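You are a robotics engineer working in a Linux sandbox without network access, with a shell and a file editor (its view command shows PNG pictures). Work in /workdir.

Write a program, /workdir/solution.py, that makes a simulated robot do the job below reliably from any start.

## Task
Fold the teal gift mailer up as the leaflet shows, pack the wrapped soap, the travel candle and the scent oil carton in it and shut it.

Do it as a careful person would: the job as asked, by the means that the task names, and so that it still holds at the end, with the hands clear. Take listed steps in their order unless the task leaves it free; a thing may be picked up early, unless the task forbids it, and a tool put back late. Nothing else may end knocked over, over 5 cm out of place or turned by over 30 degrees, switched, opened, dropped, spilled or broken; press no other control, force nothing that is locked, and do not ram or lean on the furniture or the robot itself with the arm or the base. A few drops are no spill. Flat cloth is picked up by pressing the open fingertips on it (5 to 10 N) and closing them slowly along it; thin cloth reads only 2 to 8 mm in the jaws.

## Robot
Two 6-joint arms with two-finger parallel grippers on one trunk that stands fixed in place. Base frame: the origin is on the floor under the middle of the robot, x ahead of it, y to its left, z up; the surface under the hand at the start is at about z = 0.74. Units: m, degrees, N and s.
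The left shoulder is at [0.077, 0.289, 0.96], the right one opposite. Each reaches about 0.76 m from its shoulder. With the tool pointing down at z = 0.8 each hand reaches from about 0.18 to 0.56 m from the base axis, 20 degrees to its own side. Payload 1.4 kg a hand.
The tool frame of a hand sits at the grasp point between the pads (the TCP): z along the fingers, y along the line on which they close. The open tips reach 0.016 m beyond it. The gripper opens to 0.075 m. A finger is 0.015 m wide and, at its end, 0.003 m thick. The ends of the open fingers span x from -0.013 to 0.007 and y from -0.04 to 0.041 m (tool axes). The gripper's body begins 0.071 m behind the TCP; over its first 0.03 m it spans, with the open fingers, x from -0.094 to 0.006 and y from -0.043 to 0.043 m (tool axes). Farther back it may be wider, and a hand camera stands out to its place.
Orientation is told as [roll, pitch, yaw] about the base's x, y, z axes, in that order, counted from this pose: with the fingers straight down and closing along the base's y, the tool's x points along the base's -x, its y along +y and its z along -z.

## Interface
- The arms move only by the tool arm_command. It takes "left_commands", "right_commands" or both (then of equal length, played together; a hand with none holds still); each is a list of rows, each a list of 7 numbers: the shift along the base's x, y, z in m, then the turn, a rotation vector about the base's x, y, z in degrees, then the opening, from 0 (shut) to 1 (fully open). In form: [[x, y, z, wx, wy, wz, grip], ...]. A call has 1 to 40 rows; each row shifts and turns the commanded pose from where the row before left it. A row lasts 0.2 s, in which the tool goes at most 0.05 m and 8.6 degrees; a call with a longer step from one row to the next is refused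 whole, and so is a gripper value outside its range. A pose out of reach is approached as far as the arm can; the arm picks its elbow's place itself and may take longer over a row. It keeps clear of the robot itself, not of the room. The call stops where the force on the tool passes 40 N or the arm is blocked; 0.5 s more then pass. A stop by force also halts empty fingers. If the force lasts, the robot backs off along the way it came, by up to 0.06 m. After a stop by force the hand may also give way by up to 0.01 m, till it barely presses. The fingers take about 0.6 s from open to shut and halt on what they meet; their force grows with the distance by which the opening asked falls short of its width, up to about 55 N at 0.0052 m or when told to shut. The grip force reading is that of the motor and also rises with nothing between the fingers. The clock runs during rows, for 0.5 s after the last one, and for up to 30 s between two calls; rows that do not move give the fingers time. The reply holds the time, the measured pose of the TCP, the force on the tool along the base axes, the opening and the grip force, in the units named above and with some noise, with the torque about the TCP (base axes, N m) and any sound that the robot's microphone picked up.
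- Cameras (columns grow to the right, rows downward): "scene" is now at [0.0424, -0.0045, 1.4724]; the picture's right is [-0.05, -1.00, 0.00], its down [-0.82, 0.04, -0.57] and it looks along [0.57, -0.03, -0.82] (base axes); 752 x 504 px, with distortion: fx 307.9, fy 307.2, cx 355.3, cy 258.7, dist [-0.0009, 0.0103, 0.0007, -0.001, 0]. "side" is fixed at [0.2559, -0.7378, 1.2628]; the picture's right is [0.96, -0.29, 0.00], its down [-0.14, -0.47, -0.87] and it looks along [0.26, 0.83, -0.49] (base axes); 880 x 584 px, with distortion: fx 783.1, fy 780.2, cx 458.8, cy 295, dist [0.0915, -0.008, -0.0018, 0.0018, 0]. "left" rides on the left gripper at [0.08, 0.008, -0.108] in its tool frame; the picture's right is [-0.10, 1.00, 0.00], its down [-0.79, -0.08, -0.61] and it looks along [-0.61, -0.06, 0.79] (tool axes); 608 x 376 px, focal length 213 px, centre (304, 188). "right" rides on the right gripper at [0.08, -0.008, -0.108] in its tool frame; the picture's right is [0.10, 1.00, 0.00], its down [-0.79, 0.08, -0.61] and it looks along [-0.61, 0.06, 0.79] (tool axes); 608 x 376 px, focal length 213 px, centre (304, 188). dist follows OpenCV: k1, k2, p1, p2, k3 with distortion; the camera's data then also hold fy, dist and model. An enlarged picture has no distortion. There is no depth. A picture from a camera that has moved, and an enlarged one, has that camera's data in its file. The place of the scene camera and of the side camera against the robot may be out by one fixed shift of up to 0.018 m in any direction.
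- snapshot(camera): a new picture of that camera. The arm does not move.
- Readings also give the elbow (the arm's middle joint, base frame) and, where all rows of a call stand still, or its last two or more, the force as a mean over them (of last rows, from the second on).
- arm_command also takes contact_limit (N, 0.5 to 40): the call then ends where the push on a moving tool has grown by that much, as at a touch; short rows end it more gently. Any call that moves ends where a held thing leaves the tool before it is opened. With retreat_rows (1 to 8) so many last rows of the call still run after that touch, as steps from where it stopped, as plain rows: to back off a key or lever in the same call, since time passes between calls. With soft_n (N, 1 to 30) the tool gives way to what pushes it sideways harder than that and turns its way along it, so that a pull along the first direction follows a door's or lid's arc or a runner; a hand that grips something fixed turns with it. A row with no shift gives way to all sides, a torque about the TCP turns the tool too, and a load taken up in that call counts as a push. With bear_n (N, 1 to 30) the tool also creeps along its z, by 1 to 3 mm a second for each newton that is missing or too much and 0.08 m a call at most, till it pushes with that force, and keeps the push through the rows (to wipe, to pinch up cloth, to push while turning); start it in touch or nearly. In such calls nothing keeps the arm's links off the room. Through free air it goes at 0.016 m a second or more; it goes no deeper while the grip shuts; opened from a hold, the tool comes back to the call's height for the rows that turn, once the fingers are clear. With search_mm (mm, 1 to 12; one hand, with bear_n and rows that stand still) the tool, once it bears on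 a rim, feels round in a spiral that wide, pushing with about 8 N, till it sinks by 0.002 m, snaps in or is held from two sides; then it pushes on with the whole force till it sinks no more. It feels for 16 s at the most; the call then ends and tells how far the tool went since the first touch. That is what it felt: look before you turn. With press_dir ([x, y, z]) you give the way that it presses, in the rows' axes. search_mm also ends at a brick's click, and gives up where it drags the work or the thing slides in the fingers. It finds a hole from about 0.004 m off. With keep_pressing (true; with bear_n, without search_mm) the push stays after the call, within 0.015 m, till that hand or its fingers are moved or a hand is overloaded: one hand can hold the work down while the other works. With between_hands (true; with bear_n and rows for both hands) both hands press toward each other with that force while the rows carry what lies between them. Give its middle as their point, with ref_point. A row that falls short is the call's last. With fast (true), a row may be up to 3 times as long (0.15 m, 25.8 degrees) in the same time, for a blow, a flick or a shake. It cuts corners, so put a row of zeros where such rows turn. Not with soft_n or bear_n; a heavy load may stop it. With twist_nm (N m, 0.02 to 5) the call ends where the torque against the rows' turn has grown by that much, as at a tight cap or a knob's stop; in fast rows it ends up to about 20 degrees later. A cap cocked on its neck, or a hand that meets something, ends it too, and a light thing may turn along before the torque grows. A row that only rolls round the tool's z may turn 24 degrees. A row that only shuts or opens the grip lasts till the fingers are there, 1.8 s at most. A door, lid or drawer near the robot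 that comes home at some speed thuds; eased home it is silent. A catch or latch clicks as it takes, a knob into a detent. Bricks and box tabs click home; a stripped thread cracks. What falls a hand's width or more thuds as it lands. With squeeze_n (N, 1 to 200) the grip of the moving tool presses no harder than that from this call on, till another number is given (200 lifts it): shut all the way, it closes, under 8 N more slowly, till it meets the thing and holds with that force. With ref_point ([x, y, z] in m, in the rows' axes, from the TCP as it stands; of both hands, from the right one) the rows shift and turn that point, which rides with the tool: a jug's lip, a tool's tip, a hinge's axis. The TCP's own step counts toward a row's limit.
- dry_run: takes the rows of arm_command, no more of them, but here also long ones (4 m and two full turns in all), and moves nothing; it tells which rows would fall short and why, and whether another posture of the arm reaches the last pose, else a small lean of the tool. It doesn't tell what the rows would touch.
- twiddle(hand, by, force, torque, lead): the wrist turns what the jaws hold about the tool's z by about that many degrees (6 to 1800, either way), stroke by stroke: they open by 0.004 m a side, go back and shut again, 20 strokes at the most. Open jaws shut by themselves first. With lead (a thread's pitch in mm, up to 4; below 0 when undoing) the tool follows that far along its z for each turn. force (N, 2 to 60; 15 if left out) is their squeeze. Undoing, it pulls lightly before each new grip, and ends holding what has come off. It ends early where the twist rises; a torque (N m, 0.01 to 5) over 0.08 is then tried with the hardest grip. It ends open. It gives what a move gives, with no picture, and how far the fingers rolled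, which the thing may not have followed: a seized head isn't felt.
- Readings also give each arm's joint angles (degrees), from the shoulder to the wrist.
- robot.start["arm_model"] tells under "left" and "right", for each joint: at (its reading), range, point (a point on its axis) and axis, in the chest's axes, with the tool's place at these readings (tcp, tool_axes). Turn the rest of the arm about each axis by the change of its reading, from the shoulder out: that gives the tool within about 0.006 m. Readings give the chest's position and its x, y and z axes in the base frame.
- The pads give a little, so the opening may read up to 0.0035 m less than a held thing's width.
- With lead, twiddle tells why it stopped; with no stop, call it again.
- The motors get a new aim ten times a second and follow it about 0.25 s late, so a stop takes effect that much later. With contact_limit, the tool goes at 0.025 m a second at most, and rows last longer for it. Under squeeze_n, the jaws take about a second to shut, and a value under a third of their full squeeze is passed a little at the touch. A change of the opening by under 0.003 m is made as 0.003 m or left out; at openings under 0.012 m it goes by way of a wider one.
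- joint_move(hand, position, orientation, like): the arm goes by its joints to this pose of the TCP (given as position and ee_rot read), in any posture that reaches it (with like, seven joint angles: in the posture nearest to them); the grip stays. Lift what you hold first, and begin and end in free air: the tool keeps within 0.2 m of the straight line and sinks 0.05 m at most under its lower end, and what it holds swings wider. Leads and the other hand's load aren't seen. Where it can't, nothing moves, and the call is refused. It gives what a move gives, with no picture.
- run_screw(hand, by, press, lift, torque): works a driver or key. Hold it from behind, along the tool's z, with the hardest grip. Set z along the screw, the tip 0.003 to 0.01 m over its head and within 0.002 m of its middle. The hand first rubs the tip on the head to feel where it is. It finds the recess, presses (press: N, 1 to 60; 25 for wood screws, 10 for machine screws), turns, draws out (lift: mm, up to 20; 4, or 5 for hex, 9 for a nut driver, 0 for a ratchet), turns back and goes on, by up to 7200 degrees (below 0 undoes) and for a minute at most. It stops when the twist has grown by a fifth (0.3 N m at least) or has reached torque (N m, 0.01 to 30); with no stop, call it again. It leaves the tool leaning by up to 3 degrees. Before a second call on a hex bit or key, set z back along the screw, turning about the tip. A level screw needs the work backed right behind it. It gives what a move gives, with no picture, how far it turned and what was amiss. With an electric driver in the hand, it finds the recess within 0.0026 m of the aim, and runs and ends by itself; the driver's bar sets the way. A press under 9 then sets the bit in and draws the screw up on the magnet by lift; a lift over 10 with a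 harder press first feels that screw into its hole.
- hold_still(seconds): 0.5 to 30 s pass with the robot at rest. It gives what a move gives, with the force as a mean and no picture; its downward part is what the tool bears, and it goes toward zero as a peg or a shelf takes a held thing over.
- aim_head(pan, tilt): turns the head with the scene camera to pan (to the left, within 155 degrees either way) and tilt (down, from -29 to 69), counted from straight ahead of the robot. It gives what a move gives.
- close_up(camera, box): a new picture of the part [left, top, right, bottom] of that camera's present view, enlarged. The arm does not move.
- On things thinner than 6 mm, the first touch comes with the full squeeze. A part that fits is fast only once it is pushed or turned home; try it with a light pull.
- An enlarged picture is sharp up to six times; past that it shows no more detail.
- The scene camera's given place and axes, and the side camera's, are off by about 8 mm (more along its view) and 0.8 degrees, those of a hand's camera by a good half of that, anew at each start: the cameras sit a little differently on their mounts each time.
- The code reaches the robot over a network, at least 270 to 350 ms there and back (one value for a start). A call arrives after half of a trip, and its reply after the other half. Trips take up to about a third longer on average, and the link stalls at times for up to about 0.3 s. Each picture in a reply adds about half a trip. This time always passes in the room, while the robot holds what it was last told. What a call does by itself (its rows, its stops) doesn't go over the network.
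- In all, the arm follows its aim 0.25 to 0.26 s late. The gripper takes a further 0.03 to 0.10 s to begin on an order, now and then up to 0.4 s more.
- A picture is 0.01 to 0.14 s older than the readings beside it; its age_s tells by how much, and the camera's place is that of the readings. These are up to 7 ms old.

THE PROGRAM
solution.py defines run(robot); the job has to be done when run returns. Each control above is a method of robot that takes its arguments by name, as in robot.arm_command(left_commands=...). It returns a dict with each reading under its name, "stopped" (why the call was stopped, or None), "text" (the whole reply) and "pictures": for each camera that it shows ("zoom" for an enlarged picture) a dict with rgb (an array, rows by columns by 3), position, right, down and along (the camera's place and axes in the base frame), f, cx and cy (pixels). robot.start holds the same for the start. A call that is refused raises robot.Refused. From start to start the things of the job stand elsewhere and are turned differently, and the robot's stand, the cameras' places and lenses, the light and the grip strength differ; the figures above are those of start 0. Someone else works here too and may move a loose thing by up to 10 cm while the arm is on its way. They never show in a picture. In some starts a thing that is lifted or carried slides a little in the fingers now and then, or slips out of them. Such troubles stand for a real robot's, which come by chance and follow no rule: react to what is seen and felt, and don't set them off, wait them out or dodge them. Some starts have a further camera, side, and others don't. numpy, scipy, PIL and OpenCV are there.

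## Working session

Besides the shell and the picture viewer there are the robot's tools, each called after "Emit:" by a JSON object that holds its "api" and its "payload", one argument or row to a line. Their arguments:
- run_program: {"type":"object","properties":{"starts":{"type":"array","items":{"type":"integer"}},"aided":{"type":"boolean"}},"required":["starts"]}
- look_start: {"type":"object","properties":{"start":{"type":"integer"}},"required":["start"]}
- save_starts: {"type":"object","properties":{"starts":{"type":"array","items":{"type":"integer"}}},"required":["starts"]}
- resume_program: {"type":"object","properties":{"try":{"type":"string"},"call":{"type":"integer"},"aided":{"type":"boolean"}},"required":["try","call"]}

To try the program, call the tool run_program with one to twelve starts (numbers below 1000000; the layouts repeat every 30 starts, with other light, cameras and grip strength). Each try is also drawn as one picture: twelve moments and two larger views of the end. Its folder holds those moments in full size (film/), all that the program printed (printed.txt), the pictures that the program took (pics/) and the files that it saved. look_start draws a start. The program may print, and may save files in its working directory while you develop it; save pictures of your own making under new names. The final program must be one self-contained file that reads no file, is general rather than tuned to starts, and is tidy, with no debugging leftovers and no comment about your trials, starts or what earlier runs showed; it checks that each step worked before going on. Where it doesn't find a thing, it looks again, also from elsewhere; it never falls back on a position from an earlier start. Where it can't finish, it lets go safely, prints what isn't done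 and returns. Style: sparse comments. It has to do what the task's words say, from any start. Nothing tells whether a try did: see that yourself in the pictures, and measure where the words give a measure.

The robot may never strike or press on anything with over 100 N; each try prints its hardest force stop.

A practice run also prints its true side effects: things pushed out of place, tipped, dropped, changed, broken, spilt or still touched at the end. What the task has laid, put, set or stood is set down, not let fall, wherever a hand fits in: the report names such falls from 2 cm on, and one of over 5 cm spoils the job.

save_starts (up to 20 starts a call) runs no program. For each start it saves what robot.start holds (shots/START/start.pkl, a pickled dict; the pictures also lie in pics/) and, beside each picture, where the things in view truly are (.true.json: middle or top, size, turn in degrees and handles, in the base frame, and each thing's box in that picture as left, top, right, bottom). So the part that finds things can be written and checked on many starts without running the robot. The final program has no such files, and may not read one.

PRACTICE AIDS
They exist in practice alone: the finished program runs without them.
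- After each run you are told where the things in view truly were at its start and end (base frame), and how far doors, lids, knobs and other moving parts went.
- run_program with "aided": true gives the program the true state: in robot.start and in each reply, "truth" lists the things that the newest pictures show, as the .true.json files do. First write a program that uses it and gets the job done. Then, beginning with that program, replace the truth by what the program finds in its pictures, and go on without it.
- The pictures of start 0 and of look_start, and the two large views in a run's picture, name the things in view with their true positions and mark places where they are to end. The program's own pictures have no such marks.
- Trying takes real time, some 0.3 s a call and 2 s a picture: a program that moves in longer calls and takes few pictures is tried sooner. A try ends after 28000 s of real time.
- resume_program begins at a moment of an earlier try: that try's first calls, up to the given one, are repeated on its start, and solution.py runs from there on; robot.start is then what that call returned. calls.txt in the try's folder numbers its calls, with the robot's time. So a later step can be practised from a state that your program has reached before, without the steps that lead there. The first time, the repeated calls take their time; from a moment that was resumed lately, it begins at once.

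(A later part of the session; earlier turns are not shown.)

```bash
cd /workdir && for s in 62 64 65 72 73 74 84 85; do echo "--- $s"; grep -A22 '== tuck_in1' runs/081_start$s/printed.txt | cut -c1-260 | grep -v landed | head -12; done
```

```text
--- 62
== tuck_in1 call 435 t=976
   posture (28, -30) 1.7
  bearing r:[ -9. -91.  59.] F[ -0.9  -0.7 -20.1] |  |  
  ! 453 arm_command stopped in row 8 (left hand): the held thing left the tool; the commanded pose is now the measured one []
  over (72, 4, 14) l:[-44. -18.  68.] F[-1.3  0.6 -1.4] r:[ -77. -153.    3.] F[ -0.2   1.3 -14.4] | lid=81 tuck=97 | [405.  76.  -3.] 
  over (75, 4.5, -10) l:[-45. -16.  73.] F[-0.9  0.6 -1.1] r:[ -77. -153.    3.] F[ -0.2   1.3 -14.4] | lid=84 tuck=96 | [405.  76.  -3.] 
  pressed -0.4 l:[-44. -17.  64.] F[ -0.9  -0.9 -17.5] r:[ -76. -153.    3.] F[ -0.3   1.3 -14.2] | lid=91 tuck=88 | [405.  76.  -3.] 
  look 463 [394.5  66.6  -2.4] 0.36/86 lid=90 tuck=88 | off [-10.5  -9.4   0.6] Lto 80!=86 Lin 100!=93
  look 465 [394.6  66.5  -2.4] 0.40/76 lid=37 tuck=-10 | off [-10.4  -9.5   0.6] lid 37!=91 tuck -10!=88 Lto 80!=86 Lin 100!=93
  look 467 [393.   66.7  -2.4] 0.38/82 lid=65 tuck=56 | off [-12.   -9.3   0.6] lid 65!=91 tuck 56!=88 Lto 80!=86 Lin 100!=93
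  lid 88.6 92
The mailer is folded, packed and shut.
--- 64
== tuck_in1 call 458 t=1039
  bearing r:[-12. -87.  60.] F[ -0.9  -1.5 -19.9] |  |  
  over (72, 4, 14) l:[-44. -19.  68.] F[-1.9  1.1 -0.7] r:[-12. -87.  61.] F[ -0.9  -1.5 -19.8] | back=89 lid=82 tuck=97 | [428. 133.  -2.] 
  over (75, 4.5, -10) l:[-44. -18.  74.] F[-1.3  1.  -0.2] r:[-12. -87.  61.] F[ -0.9  -1.5 -19.8] | lid=83 tuck=96 | [428. 133.  -2.] 
  pressed 0.1 l:[-43. -19.  64.] F[ -1.1  -0.3 -16.7] r:[-12. -87.  61.] F[ -1.   -1.6 -19.8] | back=91 lid=91 tuck=88 | [428. 133.  -2.] 
  look 486 [428.  151.3  -2.6] 0.34/81 lid=90 tuck=88 | off [-0.  18.3  0.4] back 88!=91
  look 488 [428.  151.3  -2.6] 0.51/119 lid=37 tuck=79 | off [-0.  18.3  0.4] back 88!=91 lid 37!=91 tuck 79!=88
  lid 89.4 92
The mailer is folded, packed and shut.
== end call 492 t=1099
END front=89 back=91 lid=91 tuck=88 Lfrea=90 Lbaea=90 Lou=90 Lto=78 Lin=101 Lwi=96 Rfrea=90 Rbaea=90 Rou=90 Rto=79 Rin=100 Rwi=94
--- 65
== tuck_in1 call 478 t=1033
  bearing r:[-14. -84.  60.] F[ -0.9  -2.3 -18.6] | Rto=95 Rin=86 |  
  ! 497 arm_command stopped in row 8 (left hand): the held thing left the tool; the commanded pose is now the measured one []
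  over (72, 4, 14) l:[-46. -18.  66.] F[-1.3  1.  -0.7] r:[ -76. -146.    2.] F[ -0.5  -0.6 -12.1] | lid=84 tuck=95 Rto=94 | [429.  98.  -1.] 
  over (75, 4.5, -10) l:[-45. -16.  71.] F[-1.1  0.8 -0.7] r:[ -76. -146.    2.] F[ -0.5  -0.5 -12.2] | lid=86 tuck=94 | [429.  98.  -1.] 
  pressed 0.5 l:[-45. -18.  64.] F[ -0.8  -0.8 -18. ] r:[ -76. -146.    2.] F[ -0.6  -0.6 -12. ] | lid=91 tuck=88 | [429.  98.  -1.] 
  look 507 [451.2  94.5  -0.6] 0.37/89 lid=90 tuck=88 | off [22.2 -3.5  0.4] 
  look 509 [451.5  94.3  -0.4] 0.44/97 lid=38 | off [22.5 -3.7  0.6] lid 38!=91
  look 511 [451.5  94.4  -0.4] 0.40/98 tuck=60 | off [22.5 -3.6  0.6] lid 38!=91 tuck 60!=88
  lid 91.4 92
The mailer is folded, packed and shut.
== end call 515 t=1095
--- 72
== tuck_in1 call 509 t=1095
  bearing r:[-11. -88.  61.] F[ -0.8  -0.7 -20.4] |  |  
  ! 528 arm_command stopped in row 7 (left hand): the held thing left the tool; the commanded pose is now the measured one []
  over (72, 4, 14) l:[-47. -17.  67.] F[-0.4 -0.2 -2.2] r:[ -76. -146.    0.] F[ -0.2   0.9 -14.5] | lid=83 tuck=96 | [420. 127.   2.] 
  over (75, 4.5, -10) l:[-46. -16.  74.] F[-0.6  0.3 -1.6] r:[ -76. -146.    0.] F[ -0.2   0.9 -14.7] | lid=84 tuck=95 | [420. 127.   2.] 
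  pressed 0.1 l:[-46. -17.  64.] F[ -0.7  -1.  -17.8] r:[ -76. -146.    0.] F[ -0.2   0.9 -14.6] | lid=91 tuck=88 | [420. 127.   2.] 
  look 538 [418.3 132.4   1.7] 0.50/117 lid=90 tuck=88 | off [-1.7  5.4 -0.3] back 88!=91 Lto 80!=93 Lin 100!=87
  lid 86.2 88
The mailer is folded, packed and shut.
== end call 542 t=1152
END front=89 back=91 lid=91 tuck=88 Lfrea=90 Lbaea=90 Lou=90 Lto=93 Lin=87 Lwi=90 Rfrea=90 Rbaea=90 Rou=90 Rto=83 Rin=97 Rwi=89
--- 73
== tuck_in1 call 440 t=968
  bearing r:[ -9. -89.  62.] F[ -0.8  -0.6 -20.9] |  |  
  ! 457 arm_command stopped in row 8 (left hand): the held thing left the tool; the commanded pose is now the measured one []
  over (72, 4, 14) l:[-45. -18.  67.] F[-1.4  1.6 -0.5] r:[ -81. -150.    0.] F[ -0.3   0.8 -13.1] | lid=84 tuck=95 | [405.  82.   0.] 
  over (75, 4.5, -10) l:[-44. -17.  74.] F[-0.8  0.7 -1.3] r:[ -81. -150.    0.] F[ -0.3   0.8 -13.1] |  | [405.  82.   0.] 
  pressed 0.9 l:[-44. -19.  65.] F[ -0.6  -0.7 -17.8] r:[ -81. -150.   -0.] F[ -0.3   0.8 -13.1] | lid=91 tuck=88 | [405.  82.   0.] 
  look 467 [425.3  84.1  -0.3] 0.31/74 lid=90 tuck=88 | off [20.3  2.1 -0.3] 
  look 469 [425.9  83.8   0.1] 0.36/100 lid=36 tuck=77 | off [20.9  1.8  0.1] lid 36!=91 tuck 77!=88
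  look 471 [424.9  83.9   0. ] 0.31/77 lid=56 tuck=59 | off [19.9  1.9  0. ] lid 56!=91 tuck 59!=88
  lid 89.4 88
The mailer is folded, packed and shut.
== end call 475 t=1029
--- 74
== tuck_in1 call 504 t=1147
  bearing r:[-11. -89.  60.] F[ -0.6  -0.8 -20.8] |  |  
  over (72, 4, 14) l:[-43. -18.  68.] F[-2.4  1.6 -0.2] r:[-11. -89.  61.] F[ -0.5  -0.8 -20.9] | back=89 lid=81 tuck=97 | [424. 122.   2.] 
  over (75, 4.5, -10) l:[-42. -17.  74.] F[-1.4  1.  -0.9] r:[-11. -89.  61.] F[ -0.5  -0.8 -20.9] | lid=83 tuck=96 | [424. 122.   2.] 
  pressed -0.3 l:[-42. -19.  64.] F[ -1.1  -0.2 -16.9] r:[-10. -89.  61.] F[ -0.7  -0.9 -20.7] | back=91 lid=91 tuck=88 | [424. 122.   2.] 
  look 530 [425.8 136.9   1.6] 0.57/133 lid=90 tuck=88 | off [ 1.8 14.9 -0.4] back 88!=91
  lid 91.7 88
The mailer is folded, packed and shut.
== end call 534 t=1202
END front=89 back=91 lid=91 tuck=88 Lfrea=90 Lbaea=90 Lou=90 Lto=81 Lin=98 Lwi=93 Rfrea=90 Rbaea=90 Rou=90 Rto=84 Rin=96 Rwi=92
--- 84
== tuck_in1 call 504 t=1124
   posture (28, -30) 1.0
  bearing r:[-14. -86.  61.] F[ -1.3  -2.8 -18.5] |  |  
  over (72, 4, 14) l:[-43. -20.  68.] F[-1.7  1.4 -0.3] r:[-14. -86.  61.] F[ -1.3  -2.7 -18.6] | back=89 lid=82 tuck=97 Lwi=89 | [417.  78.  -4.] 
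  over (75, 4.5, -10) l:[-43. -19.  74.] F[-0.8  0.9 -0.9] r:[-14. -87.  61.] F[ -1.3  -2.7 -18.6] | lid=84 tuck=96 | [417.  78.  -4.] 
  pressed 0.8 l:[-42. -20.  65.] F[ -0.8  -0.2 -16.8] r:[-14. -87.  61.] F[ -1.4  -2.8 -18.5] | back=91 lid=91 tuck=88 | [417.  78.  -4.] 
  look 531 [417.1  67.5  -3.6] 0.38/89 lid=90 tuck=88 | off [ -1.9 -14.5   0.4] 
  look 533 [417.1  67.5  -3.6] 0.55/104 lid=36 | off [ -1.9 -14.5   0.4] lid 36!=91
  lid 89.7 88
The mailer is folded, packed and shut.
== end call 537 t=1180
END front=89 back=91 lid=91 tuck=88 Lfrea=90 Lbaea=90 Lou=90 Lto=79 Lin=100 Lwi=89 Rfrea=90 Rbaea=90 Rou=90 Rto=82 Rin=98 Rwi=92
--- 85
== tuck_in1 call 465 t=1012
   posture (28, -30) -1.9
  bearing r:[-13. -89.  58.] F[ -1.4  -2.1 -19. ] |  |  
  over (72, 4, 14) l:[-41. -19.  68.] F[-2.3  1.3  0.8] r:[-12. -89.  63.] F[ -1.1  -1.5 -20.1] | front=90 back=88 lid=82 tuck=96 | [415.  91.  -8.] 
  over (75, 4.5, -10) l:[-40. -18.  74.] F[-1.1  0.5 -0.8] r:[-12. -89.  63.] F[ -1.1  -1.5 -20.1] | lid=84 tuck=95 | [415.  91.  -8.] 
  pressed -0.0 l:[-39. -19.  64.] F[ -1.2  -0.3 -16.7] r:[-12. -89.  63.] F[ -1.1  -1.5 -20.1] | back=91 lid=92 tuck=88 | [415.  91.  -8.] 
  look 495 [417.9  74.2  -8.2] 0.40/104 lid=90 tuck=88 | off [  2.9 -16.8  -0.2] Lto 80!=88 Lin 100!=91
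  look 497 [417.9  74.1  -8.2] 0.54/104 lid=37 tuck=-5 | off [  2.9 -16.9  -0.2] lid 37!=91 tuck -5!=88 Lto 80!=88 Lin 100!=91
  lid 90.5 88
The mailer is folded, packed and shut.
== end call 501 t=1072
END front=89 back=91 lid=91 tuck=88 Lfrea=90 Lbaea=90 Lou=90 Lto=88 Lin=91 Lwi=95 Rfrea=90 Rbaea=90 Rou=90 Rto=87 Rin=92 Rwi=92
```

```bash
cd /workdir && grep -A75 '== fold_tuck1' runs/081_start72/printed.txt | cut -c1-220
```

```text
== fold_tuck1 call 363 t=833
  landed -2.5 l:[-10.  87.  65.] F[ 1.6 -1.3 -3.9] |  |  
  landed -2.7 l:[-10.  87.  65.] F[ 1.6 -0.6 -3.5] |  |  
  landed -2.5 l:[-10.  87.  65.] F[ 1.1  0.2 -2.5] |  |  
  landed -0.6 l:[-10.  89.  65.] F[ 1.1  0.3 -2.6] |  |  
  bearing l:[-9. 89. 65.] F[ -0.6   1.6 -15.9] |  |  
  astride 2.3 r:[ 57. -24. 170.] F[ 0.2 -0.3  0.2] l:[-9. 89. 62.] F[ -0.6   1.6 -16. ] | Lto=81 Lin=98 | [423. 129.   2.] 
  tuck 2.3 r:[116. -24. 142.] F[-0.  -1.7 -1.7] | back=84 lid=-30 tuck=119 | [425. 130.   3.] 
  eased r:[ 78. -22. 164.] F[-3.3 -3.5  1.5] | back=89 lid=-14 tuck=64 | [425. 130.   3.] 
  look 383 [422.8 135.4   2.3] 0.75/242 lid=-12 tuck=63 | off [-2.2  5.4 -0.7] 
== fold_wing-1 call 383 t=877
  landed -3.1 l:[-11.  87.  62.] F[ 0.7 -0.2 -1.5] |  |  
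  landed -2.8 l:[-12.  87.  62.] F[ 0.2  0.5 -0.3] |  |  
  landed -1.2 l:[-14.  89.  61.] F[ 0.4  0.6 -0.8] |  |  
  bearing l:[-13.  89.  62.] F[ -1.4   2.  -14.8] | Lto=88 Lin=93 |  
  peak r:[ 70. -47. 105.] F[-0.1 -1.5  0.3] l:[-13.  89.  61.] F[ -1.4   1.9 -15.2] | back=88 lid=-21 Lto=94 Lin=86 Rwi=170 | [424. 131.   3.] 
  look 416 [422.5 136.3   2.1] 0.72/231 Rwi=90 | off [-1.5  5.3 -0.9] Lto 80!=93 Lin 100!=87
== fold_wing1 call 416 t=930
  landed 4.9 r:[-11. -85.  62.] F[ 0.1 -0.2 -0.3] | back=89 lid=-14 Lto=93 Rwi=92 |  
  landed 2.3 r:[-11. -88.  61.] F[-0.  -0.7  0.2] |  |  
  landed -0.9 r:[-12. -91.  60.] F[ 0.3 -0.3 -0.1] |  |  
  bearing r:[-12. -93.  60.] F[ -0.6  -0.8 -15.1] |  |  
  peak l:[ 74.  51. 107.] F[ 0.3 -1.6 -0.8] r:[ -58. -132.    2.] F[-1.6 -2.6 -3.4] | lid=-7 Lwi=55 | [425.  88.  -6.] 
  look 444 [399.8 100.4   6.3] 0.75/237 lid=-6 Lwi=31 | off [-2.2  5.4 -0.7] lid -6!=-9 Lto 80!=93 Lin 100!=87
== slide1 call 444 t=976
   route [399.8 100.4   6.3] [420. 140.   2.] 3
  look 453 [417.2 132.6   2.6] 0.69/218  | off [-1.8  5.6 -0.4] lid -6!=-10 Lto 80!=93 Lin 100!=87
== fold_wing2 call 453 t=996
  landed 3.0 r:[-11. -87.  62.] F[ 0.2  0.4 -0.8] | back=91 lid=-10 Lwi=29 Rwi=88 |  
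  landed 2.1 r:[-12. -88.  62.] F[ 0.2  0.1 -0.4] |  |  
  landed 0.5 r:[-11. -90.  61.] F[ 0.1 -0.2 -0.1] |  |  
  bearing r:[-10. -89.  64.] F[ -0.5  -0.7 -15.5] |  |  
  peak l:[ 68.  50. 107.] F[ 0.5  0.3 -1. ] r:[ -9. -89.  62.] F[ -0.4  -0.7 -15.6] | lid=-21 Lwi=169 | [419. 127.   3.] 
  look 478 [417.1 132.4   2.7] 0.71/226 lid=-13 Lwi=89 | off [-1.9  5.4 -0.3] Lto 80!=93 Lin 100!=87
== crease_lid1 call 478 t=1040
  landed 1.5 r:[-11. -89.  59.] F[ 0.1  0.1 -0.4] | back=89 lid=-14 Lwi=90 |  
  bearing r:[-10. -88.  61.] F[ -0.6  -0.5 -20.6] |  |  
  look 505 [417.1 132.7   2.8] 0.64/158 lid=46 tuck=58 | off [-1.9  5.7 -0.2] lid 46!=42 tuck 58!=64 Lto 80!=93 Lin 100!=87
  lid 43.0 66.7
== tuck_in1 call 509 t=1095
  landed 1.6 r:[-12. -88.  60.] F[ 0.6  0.5 -0.9] | back=91 lid=42 |  
  bearing r:[-11. -88.  61.] F[ -0.8  -0.7 -20.4] |  |  
  ! 528 arm_command stopped in row 7 (left hand): the held thing left the tool; the commanded pose is now the measured one []
  over (72, 4, 14) l:[-47. -17.  67.] F[-0.4 -0.2 -2.2] r:[ -76. -146.    0.] F[ -0.2   0.9 -14.5] | lid=83 tuck=96 | [420. 127.   2.] 
  over (75, 4.5, -10) l:[-46. -16.  74.] F[-0.6  0.3 -1.6] r:[ -76. -146.    0.] F[ -0.2   0.9 -14.7] | lid=84 tuck=95 | [420. 127.   2.] 
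  pressed 0.1 l:[-46. -17.  64.] F[ -0.7  -1.  -17.8] r:[ -76. -146.    0.] F[ -0.2   0.9 -14.6] | lid=91 tuck=88 | [420. 127.   2.] 
  look 538 [418.3 132.4   1.7] 0.50/117 lid=90 tuck=88 | off [-1.7  5.4 -0.3] back 88!=91 Lto 80!=93 Lin 100!=87
  lid 86.2 88
The mailer is folded, packed and shut.
== end call 542 t=1152
END front=89 back=91 lid=91 tuck=88 Lfrea=90 Lbaea=90 Lou=90 Lto=93 Lin=87 Lwi=90 Rfrea=90 Rbaea=90 Rou=90 Rto=83 Rin=97 Rwi=89
```

```bash
cd /workdir && for d in runs/08[01]_start*; do awk -v d=$d '/^==/{step=$2} /^  ! .*stopped/{print d, step, substr($0,1,150)}' $d/printed.txt | grep -v 'left the tool'; done | sed 's/the force on the tool passed its limit//; s/arm_command stopped//; s/(the readings.*//'; echo; grep -h 'left the tool' -B30 runs/081_start*/printed.txt | awk '/^==/{step=$2} /left the tool/{print step}' | sort | uniq -c
```

```text
runs/081_start66 seat_side-1   ! 298  in row 2 (left hand):  at 40 N 
runs/081_start68 tuck_in1   ! 444  in row 17 (right hand):  at 145 N 
runs/081_start74 roll_side-1   ! 193  in row 2 (left hand):  at 40 N 
runs/081_start76 pry_front1   ! 81  in row 8 (left hand):  at 40 N 
runs/081_start76 pry_front2   ! 86  in row 17 (left hand):  at 40 N 
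runs/081_start83 fold_front1   ! 102  in row 17 (left hand):  at 47 N 
runs/081_start83 fold_front2   ! 111  in row 17 (left hand):  at 48 N 
runs/081_start83 fold_ears1   ! 233  in row 2 (right hand):  at 40 N 
runs/081_start84 pry_side-1   ! 64  in row 5 (left hand):  at 44 N 
runs/081_start84 pry_front1   ! 85  in row 17 (left hand):  at 40 N 
runs/081_start84 fold_ears2   ! 296  in row 2 (right hand):  at 40 N 

      2 packscentoil1
      7 roll_side-1
      5 roll_side1
      1 seat_side-1
      5 tuck_in1
```

```bash
cd /workdir && awk '/== fold_ears-1/{p=1} p' runs/081_start66/printed.txt | cut -c1-200 | head -120
```

```text
== fold_ears-1 call 135 t=316
  ear 86 r:[ 18. -94.  19.] F[ 0.2  1.3 -0.1] | back=85 Lbaea=-13 Rbaea=87 | [412. 254.  15.] 
  ear 164 r:[-46. -56.  16.] F[-1.4 -0.2  0.5] | front=79 Rfrea=168 Rbaea=44 | [412. 254.  15.] 
  ear 164 r:[ 48. -56.  25.] F[ 0.2 -0.  -0.3] | back=72 Rfrea=89 Rbaea=165 | [412. 254.  15.] 
  look 154 [406.2 265.9  14.5] 0.80/280 front=78 back=70 lid=3 Lto=2 Lwi=11 Rfrea=81 Rbaea=89 Rto=7 Rwi=2 | off [-5.8 11.9 -0.5] 
== fold_ears-2 call 154 t=366
  ear 164 r:[-45. -56.  20.] F[-1.3  0.2 -0.2] | lid=1 Rfrea=167 Rbaea=88 | [412. 254.  15.] 
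  look 165 [406.5 265.9  14.6] 0.81/280 Rfrea=89 | off [-5.5 11.9 -0.4] Lfrea -29!=-32 Rfrea 89!=94
== square_walls1 call 165 t=395
  look 178 [407.8 266.7  14.5] 0.85/285 front=83 back=84 Lto=5 Rto=11 | off [-4.2 11.7 -0.5] Lto 5!=0
== roll_side-1 call 178 t=436
   table -1.0
  under r:[  -1. -203.    2.] F[-0.1  1.1 -0.7] | front=85 back=86 Rfrea=94 |  
  rolled r:[ -3. -88.  54.] F[-0.8 -1.  -3.3] | Rfrea=89 Rbaea=89 Rou=86 Rto=87 Rin=34 | [412. 255.  15.] 
  bent r:[ -2. -79.  46.] F[-0.  -0.9 -2. ] | Rou=88 Rto=93 Rin=36 | [412. 255.  15.] 
  down 1.0 32.5 r:[  1. -79.  36.] F[ 2.1  1.  -4.5] | front=86 Rfrea=91 Rbaea=90 Rou=90 Rto=98 Rin=43 | [412. 255.  15.] 
  down 4.6 32.0 r:[ -6. -79.   9.] F[-1.2 -0.9 -2.2] | Rin=58 | [413. 255.  15.] 
  ! 195 arm_command stopped in row 9 (right hand): the held thing left the tool; the commanded pose is now the measured one []
  pinched 8.5 r:[ -4. -91.  10.] F[-0.4 -0.1  1. ] | front=85 Rfrea=90 Rbaea=90 Rto=69 Rin=111 | [413. 256.  15.] 
  tilt 0 8.5 r:[ -9. -87.  10.] F[  1.4  -0.2 -16.9] | front=82 | [406. 253.  17.] 
  tilt 9 11.8 r:[ -8. -85.  10.] F[ -1.6  -6.5 -11.7] | Rou=90 Rto=75 Rin=105 | [408. 254.  18.] 
  tilt 14 14.3 r:[ -5. -81.  11.] F[ -1.4  -6.7 -10.7] |  | [410. 260.  17.] 
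  tilt 18 16.3 r:[  1. -82.  13.] F[-1.8 -6.5 -9.8] |  | [410. 260.  17.] 
  tilt 22 17.5 r:[ -1. -82.  13.] F[-1.6 -6.7 -8.6] | Rto=74 Rin=106 | [410. 260.  17.] 
  look 215 [398.1 271.2  17.7] 0.82/278 front=78 Lwi=8 Rou=50 Rto=44 Rin=74 | off [-4.9 12.2 -0.3] Lto 6!=0 Lin 9!=13 Rfrea 90!=85
== slide3 call 215 t=517
   route [398.1 271.2  17.7] [396. 204.  10.] 4
   confirm 4505.3
   HALTED the mailer has moved
  look 224 [401.5 306.2  13.2] 0.88/325 back=75 Rfrea=82 Rbaea=75 Rou=14 Rin=80 | off [-4.5 12.2 -0.8] Rfrea 82!=85
== slide4 call 224 t=539
   route [401.5 306.2  13.2] [404. 228.  12.] 5
  look 233 [406.4 225.9  13.2] 0.82/304 Rbaea=90 | off [-5.6 11.9 -0.8] Rfrea 82!=87
== square_walls2 call 233 t=562
  look 246 [408.3 230.2  11.7] 0.83/307 front=83 back=85 Rou=10 Rwi=-1 | off [-4.7 12.2 -0.3] Lto 5!=0 Lwi 7!=11 Rfrea 83!=87
== roll_side-2 call 246 t=603
  bent r:[ -9. -77.  29.] F[-1.3  0.1  0.2] | front=85 Rou=86 Rto=63 Rin=78 | [413. 218.  12.] 
  down 1.0 32.8 r:[ -6. -82.   9.] F[-0.5 -0.5  1.7] | Rou=88 Rto=70 Rin=86 | [413. 218.  12.] 
  pinched 8.5 r:[ -5. -92.   8.] F[-1.2 -0.8  2.4] | Rou=90 Rto=69 Rin=111 | [413. 218.  12.] 
  tilt 0 8.5 r:[ -8. -87.   8.] F[  0.9  -0.3 -16.6] | front=82 | [409. 217.  13.] 
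  tilt 9 11.5 r:[ -7. -85.   8.] F[ -0.5  -6.3 -12.3] | Rto=73 Rin=107 | [411. 219.  14.] 
  tilt 14 14.0 r:[ -5. -83.   9.] F[ -0.7  -6.7 -11.2] |  | [412. 223.  14.] 
  tilt 18 17.3 r:[ -4. -83.  10.] F[ -0.3  -6.3 -11.1] |  | [412. 224.  14.] 
  tilt 22 18.7 r:[  0. -84.  11.] F[-0.7 -6.2 -9.7] | Rto=72 Rin=108 | [412. 224.  14.] 
  look 276 [393.6 237.5  15. ] 0.83/262 front=80 lid=-0 Lto=8 Lin=8 Rfrea=90 Rou=89 Rto=85 Rin=101 | off [-4.4 12.5 -1. ] Lto 8!=0 Lin 8!=13 Lwi 8!=11 Rto 85!=70
== seat_side-1 call 276 t=669
  down 1.0 31.5 r:[ -7. -83.   8.] F[-1.  -1.   2.3] | back=84 Rto=70 | [398. 225.  16.] 
  pinched 8.5 r:[ -6. -88.   8.] F[-1.2 -1.1  2.4] | Rin=111 | [394. 229.  17.] 
  tilt 0 8.5 r:[-10. -85.   8.] F[  0.4  -0.8 -16.2] |  | [392. 226.  17.] 
  tilt 9 10.0 r:[ -8. -82.   9.] F[ -1.8  -9.8 -10.3] | Rto=74 Rin=107 | [395. 227.  18.] 
  tilt 14 11.2 r:[ -6. -79.  15.] F[ -0.9  -9.7 -11. ] |  | [396. 232.  18.] 
  tilt 18 12.0 r:[ -3. -71.  14.] F[ -1.7 -10.9  -9.1] | Lfrea=-42 | [398. 240.  17.] 
  tilt 22 13.2 r:[  1. -67.  17.] F[ -1.3 -10.8  -8.9] | Lfrea=-49 | [399. 244.  17.] 
  ! 298 arm_command stopped in row 2 (left hand): the force on the tool passed its limit at 40 N (the readings are from after the stop); the commanded pose is now the measured one []
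   HALTED stopped in row 2 (left hand): the force on the tool passed its limit at 40 N (the readings are from after the stop); the commanded pose is now the measured one
  ! 300 arm_command stopped in row 7 (right hand): the held thing left the tool; the commanded pose is now the measured one []
  look 304 [352. 224.  24.] 0.00/0 front=72 back=96 lid=24 tuck=6 Lfrea=18 Lbaea=114 Lou=108 Lto=72 Lin=102 Lwi=-18 Rou=96 Rto=0 Rin=-6 Rwi=114 | off [ 94. 568.  20.] front 72!=83 back 96!=83 lid 24!=
  look 306 [572.1 288.   57.7] 0.00/0 front=60 lid=36 Lfrea=-6 Lbaea=66 Lou=72 Lto=96 Lin=80 Lwi=8 Rou=120 Rto=80 Rin=100 Rwi=1 | off [313.1 632.   53.7] front 60!=83 back 94!=83 lid 36!=-2 tuck 5!=-0
  look 308 [580.2 264.3  53.7] 0.00/0 tuck=0 Lfrea=-18 Lwi=-6 Rto=84 | off [321.2 608.3  49.7] front 60!=83 back 96!=83 lid 36!=-2 Lfrea -18!=-25 Rou 120!=89 Rto 84!=71
  look 310 [570.6 284.9  58.8] 0.00/0 Lfrea=-6 Lwi=6 Rto=80 | off [311.6 628.9  54.8] front 60!=83 back 94!=83 lid 36!=-2 Lfrea -6!=-25 Rou 120!=89 Rto 80!=71 Rin 100!=103
Not done: the mailer is not folded, not packed, not shut (the mailer is not to be seen).
== end call 313 t=744
END front=83 back=83 Lfrea=-25 Lbaea=-9 Lou=7 Lin=10 Lwi=11 Rfrea=89 Rbaea=89 Rou=89 Rto=71 Rin=103
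```

```bash
cd /workdir && for d in runs/081_start* runs/063_start*; do awk -v d=$d '/^==/{if(line)print d, line; line=""; step=$2} step ~ /roll_side|seat_side/ && /^  (down|pinched|bent|rolled)/{match($0,/:\[[^]]*\]/); s=substr($0,RSTART+2,RLENGTH-3); gsub(/\./,"",s); n=split(s,a," "); line=line " " substr($1,1,1) ($1=="down"?$2:"") "=" a[3]} step ~ /roll_side|seat_side/ && /^  tilt/{match($0,/:\[[^]]*\]/); s=substr($0,RSTART+2,RLENGTH-3); gsub(/\./,"",s); n=split(s,a," "); line=line " t" $2 ":" $3 "/" a[3]} step ~ /roll_side|seat_side/ && /click/{line=line " CLICK"} step ~ /roll_side|seat_side/ && /table/{line=step " tab" $2}' $d/printed.txt; done | sed 's/runs\///'
```

```text
081_start62 roll_side-1 tab-2.3 r=53 b=46 d1.0=31 d3.5=17 p=16 t0:8.6/19 t9:11.8/19 CLICK t14:15.4/19
081_start62 roll_side1 tab1.4 r=60 b=47 d1.0=28 d2.7=24 p=25 t0:8.8/25 CLICK t9:10.4/25
081_start64 roll_side-1 tab10.5 r=53 b=46 d1.0=34 d4.2=15 p=15 t0:8.7/16 CLICK t9:11.8/16
081_start64 roll_side1 tab1.4 r=61 b=50 d1.0=30 d3.3=24 p=25 t0:8.7/25 CLICK t9:10.6/24
081_start65 roll_side-1 tab-0.7 r=56 b=48 d1.0=30 d3.3=13 p=14 t0:8.6/15 CLICK t9:11.3/14
081_start65 roll_side1 tab1.1 r=55 b=46 d1.0=34 d4.3=32 d7.0=30 d9.3=30 p=22
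081_start65  r=55 b=45 d1.0=25 p=25 t0:8.9/25 CLICK t9:10.8/24
081_start66 roll_side-1 tab-1.0 r=54 b=46 d1.0=36 d4.6=9 p=10 t0:8.5/10 t9:11.8/10 t14:14.3/11 t18:16.3/13 t22:17.5/13
081_start66  b=29 d1.0=9 p=8 t0:8.5/8 t9:11.5/8 t14:14.0/9 t18:17.3/10 t22:18.7/11
081_start66  d1.0=8 p=8 t0:8.5/8 t9:10.0/9 t14:11.2/15 t18:12.0/14 t22:13.2/17
081_start68 roll_side-1 tab-0.5 r=57 b=50 d1.0=30 d3.4=20 p=19 t0:8.5/20 t9:11.4/20 CLICK t14:14.9/20
081_start68 roll_side1 tab1.0 r=56 b=46 d1.0=28 d2.7=24 p=24 t0:8.9/25 CLICK t9:10.6/25
081_start72 roll_side-1 tab0.5 r=59 b=46 d1.0=30 d3.2=19 p=17 t0:8.6/21 t9:11.6/21 CLICK t14:15.5/21
081_start72 roll_side1 tab2.6 r=57 b=47 d1.0=27 d2.4=23 p=21 t0:8.6/21 CLICK t9:10.6/21
081_start73 roll_side-1 tab1.4 r=53 b=46 d1.0=29 d3.0=21 p=21 t0:8.6/23 t9:11.4/23 CLICK t14:14.6/23
081_start73 roll_side1 tab-0.6 r=58 b=45 d1.0=26 d2.3=24 p=23 t0:8.6/23 CLICK t9:10.8/22
081_start74 roll_side-1 tab2.0 r=56 b=47 d1.0=36 d4.7=8 p=8 t0:8.4/9 t9:11.6/10 t14:13.9/10 t18:16.5/12 t22:19.1/12
081_start74  b=33 d1.0=14 p=10 t0:8.7/11 CLICK t9:11.9/11
081_start74 roll_side1 tab3.1 r=58 b=47 d1.0=27 d2.6=24 p=23 t0:8.7/24 CLICK t9:10.7/23
081_start83 roll_side-1 tab5.9 r=54 b=45 d1.0=29 d3.1=20 p=20 t0:8.7/21 t9:11.6/21 CLICK t14:14.8/21
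081_start84 roll_side-1 tab2.6 r=56 b=47 d1.0=32 d3.7=15 p=14 t0:8.5/14 t9:12.5/13 CLICK t14:14.6/13
081_start84 roll_side1 tab1.8 r=61 b=48 d1.0=31 d3.4=21 p=22 t0:8.6/23 CLICK t9:10.6/23
081_start85 roll_side-1 tab-2.0 r=56 b=50 d1.0=31 d3.4=21 p=20 t0:8.6/22 t9:11.9/22 CLICK t14:15.1/22
081_start85 roll_side1 tab2.6 r=59 b=47 d1.0=29 d2.9=25 d4.0=22 p=22 t0:8.9/22 CLICK t9:10.5/21
063_start0 roll_side-1 tab4.6 r=52 b=46 d1.0=30 d3.2=20 p=18 t0:8.6/21 t9:11.2/20 CLICK t14:14.8/20
063_start0 roll_side1 tab1.4 r=56 b=45 d1.0=26 d2.1=24 p=23 t0:8.6/22 CLICK t9:10.7/22
063_start14 roll_side-1 tab1.9 r=52 b=43 d1.0=29 d3.1=23 p=23 t0:8.6/24 CLICK t9:11.7/24
063_start2 roll_side-1 tab-1.2 r=56 b=49 d1.0=33 d4.1=16 p=15 t0:8.7/18 CLICK t9:12.1/19
063_start26 roll_side-1 tab-0.8 r=55 b=47 d1.0=31 d3.5=22 p=20 t0:8.8/21 t9:11.9/21 CLICK t14:14.7/21
063_start26 roll_side1 tab1.0 r=56 b=46 d1.0=26 d2.2=23 p=23 t0:8.8/24 CLICK t9:10.5/25
063_start6 roll_side-1 tab15.2 r=26
063_start6 roll_side-2 tab14.1 r=53 b=44 d1.0=30 d3.2=16 p=16 t0:8.6/17 t9:12.2/16 CLICK t14:15.5/16
063_start6 roll_side1 tab2.4 r=58 b=46 d1.0=25 d2.0=24 CLICK p=19 t0:8.8/21
063_start8 roll_side-1 tab2.5 r=54 b=47 d1.0=32 d3.6=20 p=17 t0:8.6/18 t9:11.6/18 CLICK t14:14.9/18
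063_start8 roll_side1 tab1.2 r=60 b=49 d1.0=28 d2.7=24 p=24 t0:8.6/26 CLICK t9:10.6/26
```

```bash
cd /workdir && sed -n '294,299p' runs/081_start66/calls.txt | cut -c1-420; echo; sed -n '190,194p' runs/081_start74/calls.txt | cut -c1-420; echo; sed -n '229,234p' runs/081_start83/calls.txt | cut -c1-420;
```

```text
294 699.9 s close_up
295 704.9 s arm_command
296 708.3 s arm_command
297 711.5 s arm_command
298 712.8 s arm_command
299 715.2 s arm_command

190 464.2 s arm_command
191 467.7 s arm_command
192 470.9 s arm_command
193 472.2 s arm_command
194 475.4 s arm_command

229 573.6 s arm_command
230 578.1 s arm_command
231 578.5 s close_up
232 581.6 s arm_command
233 582.8 s arm_command
234 585.0 s arm_command
```

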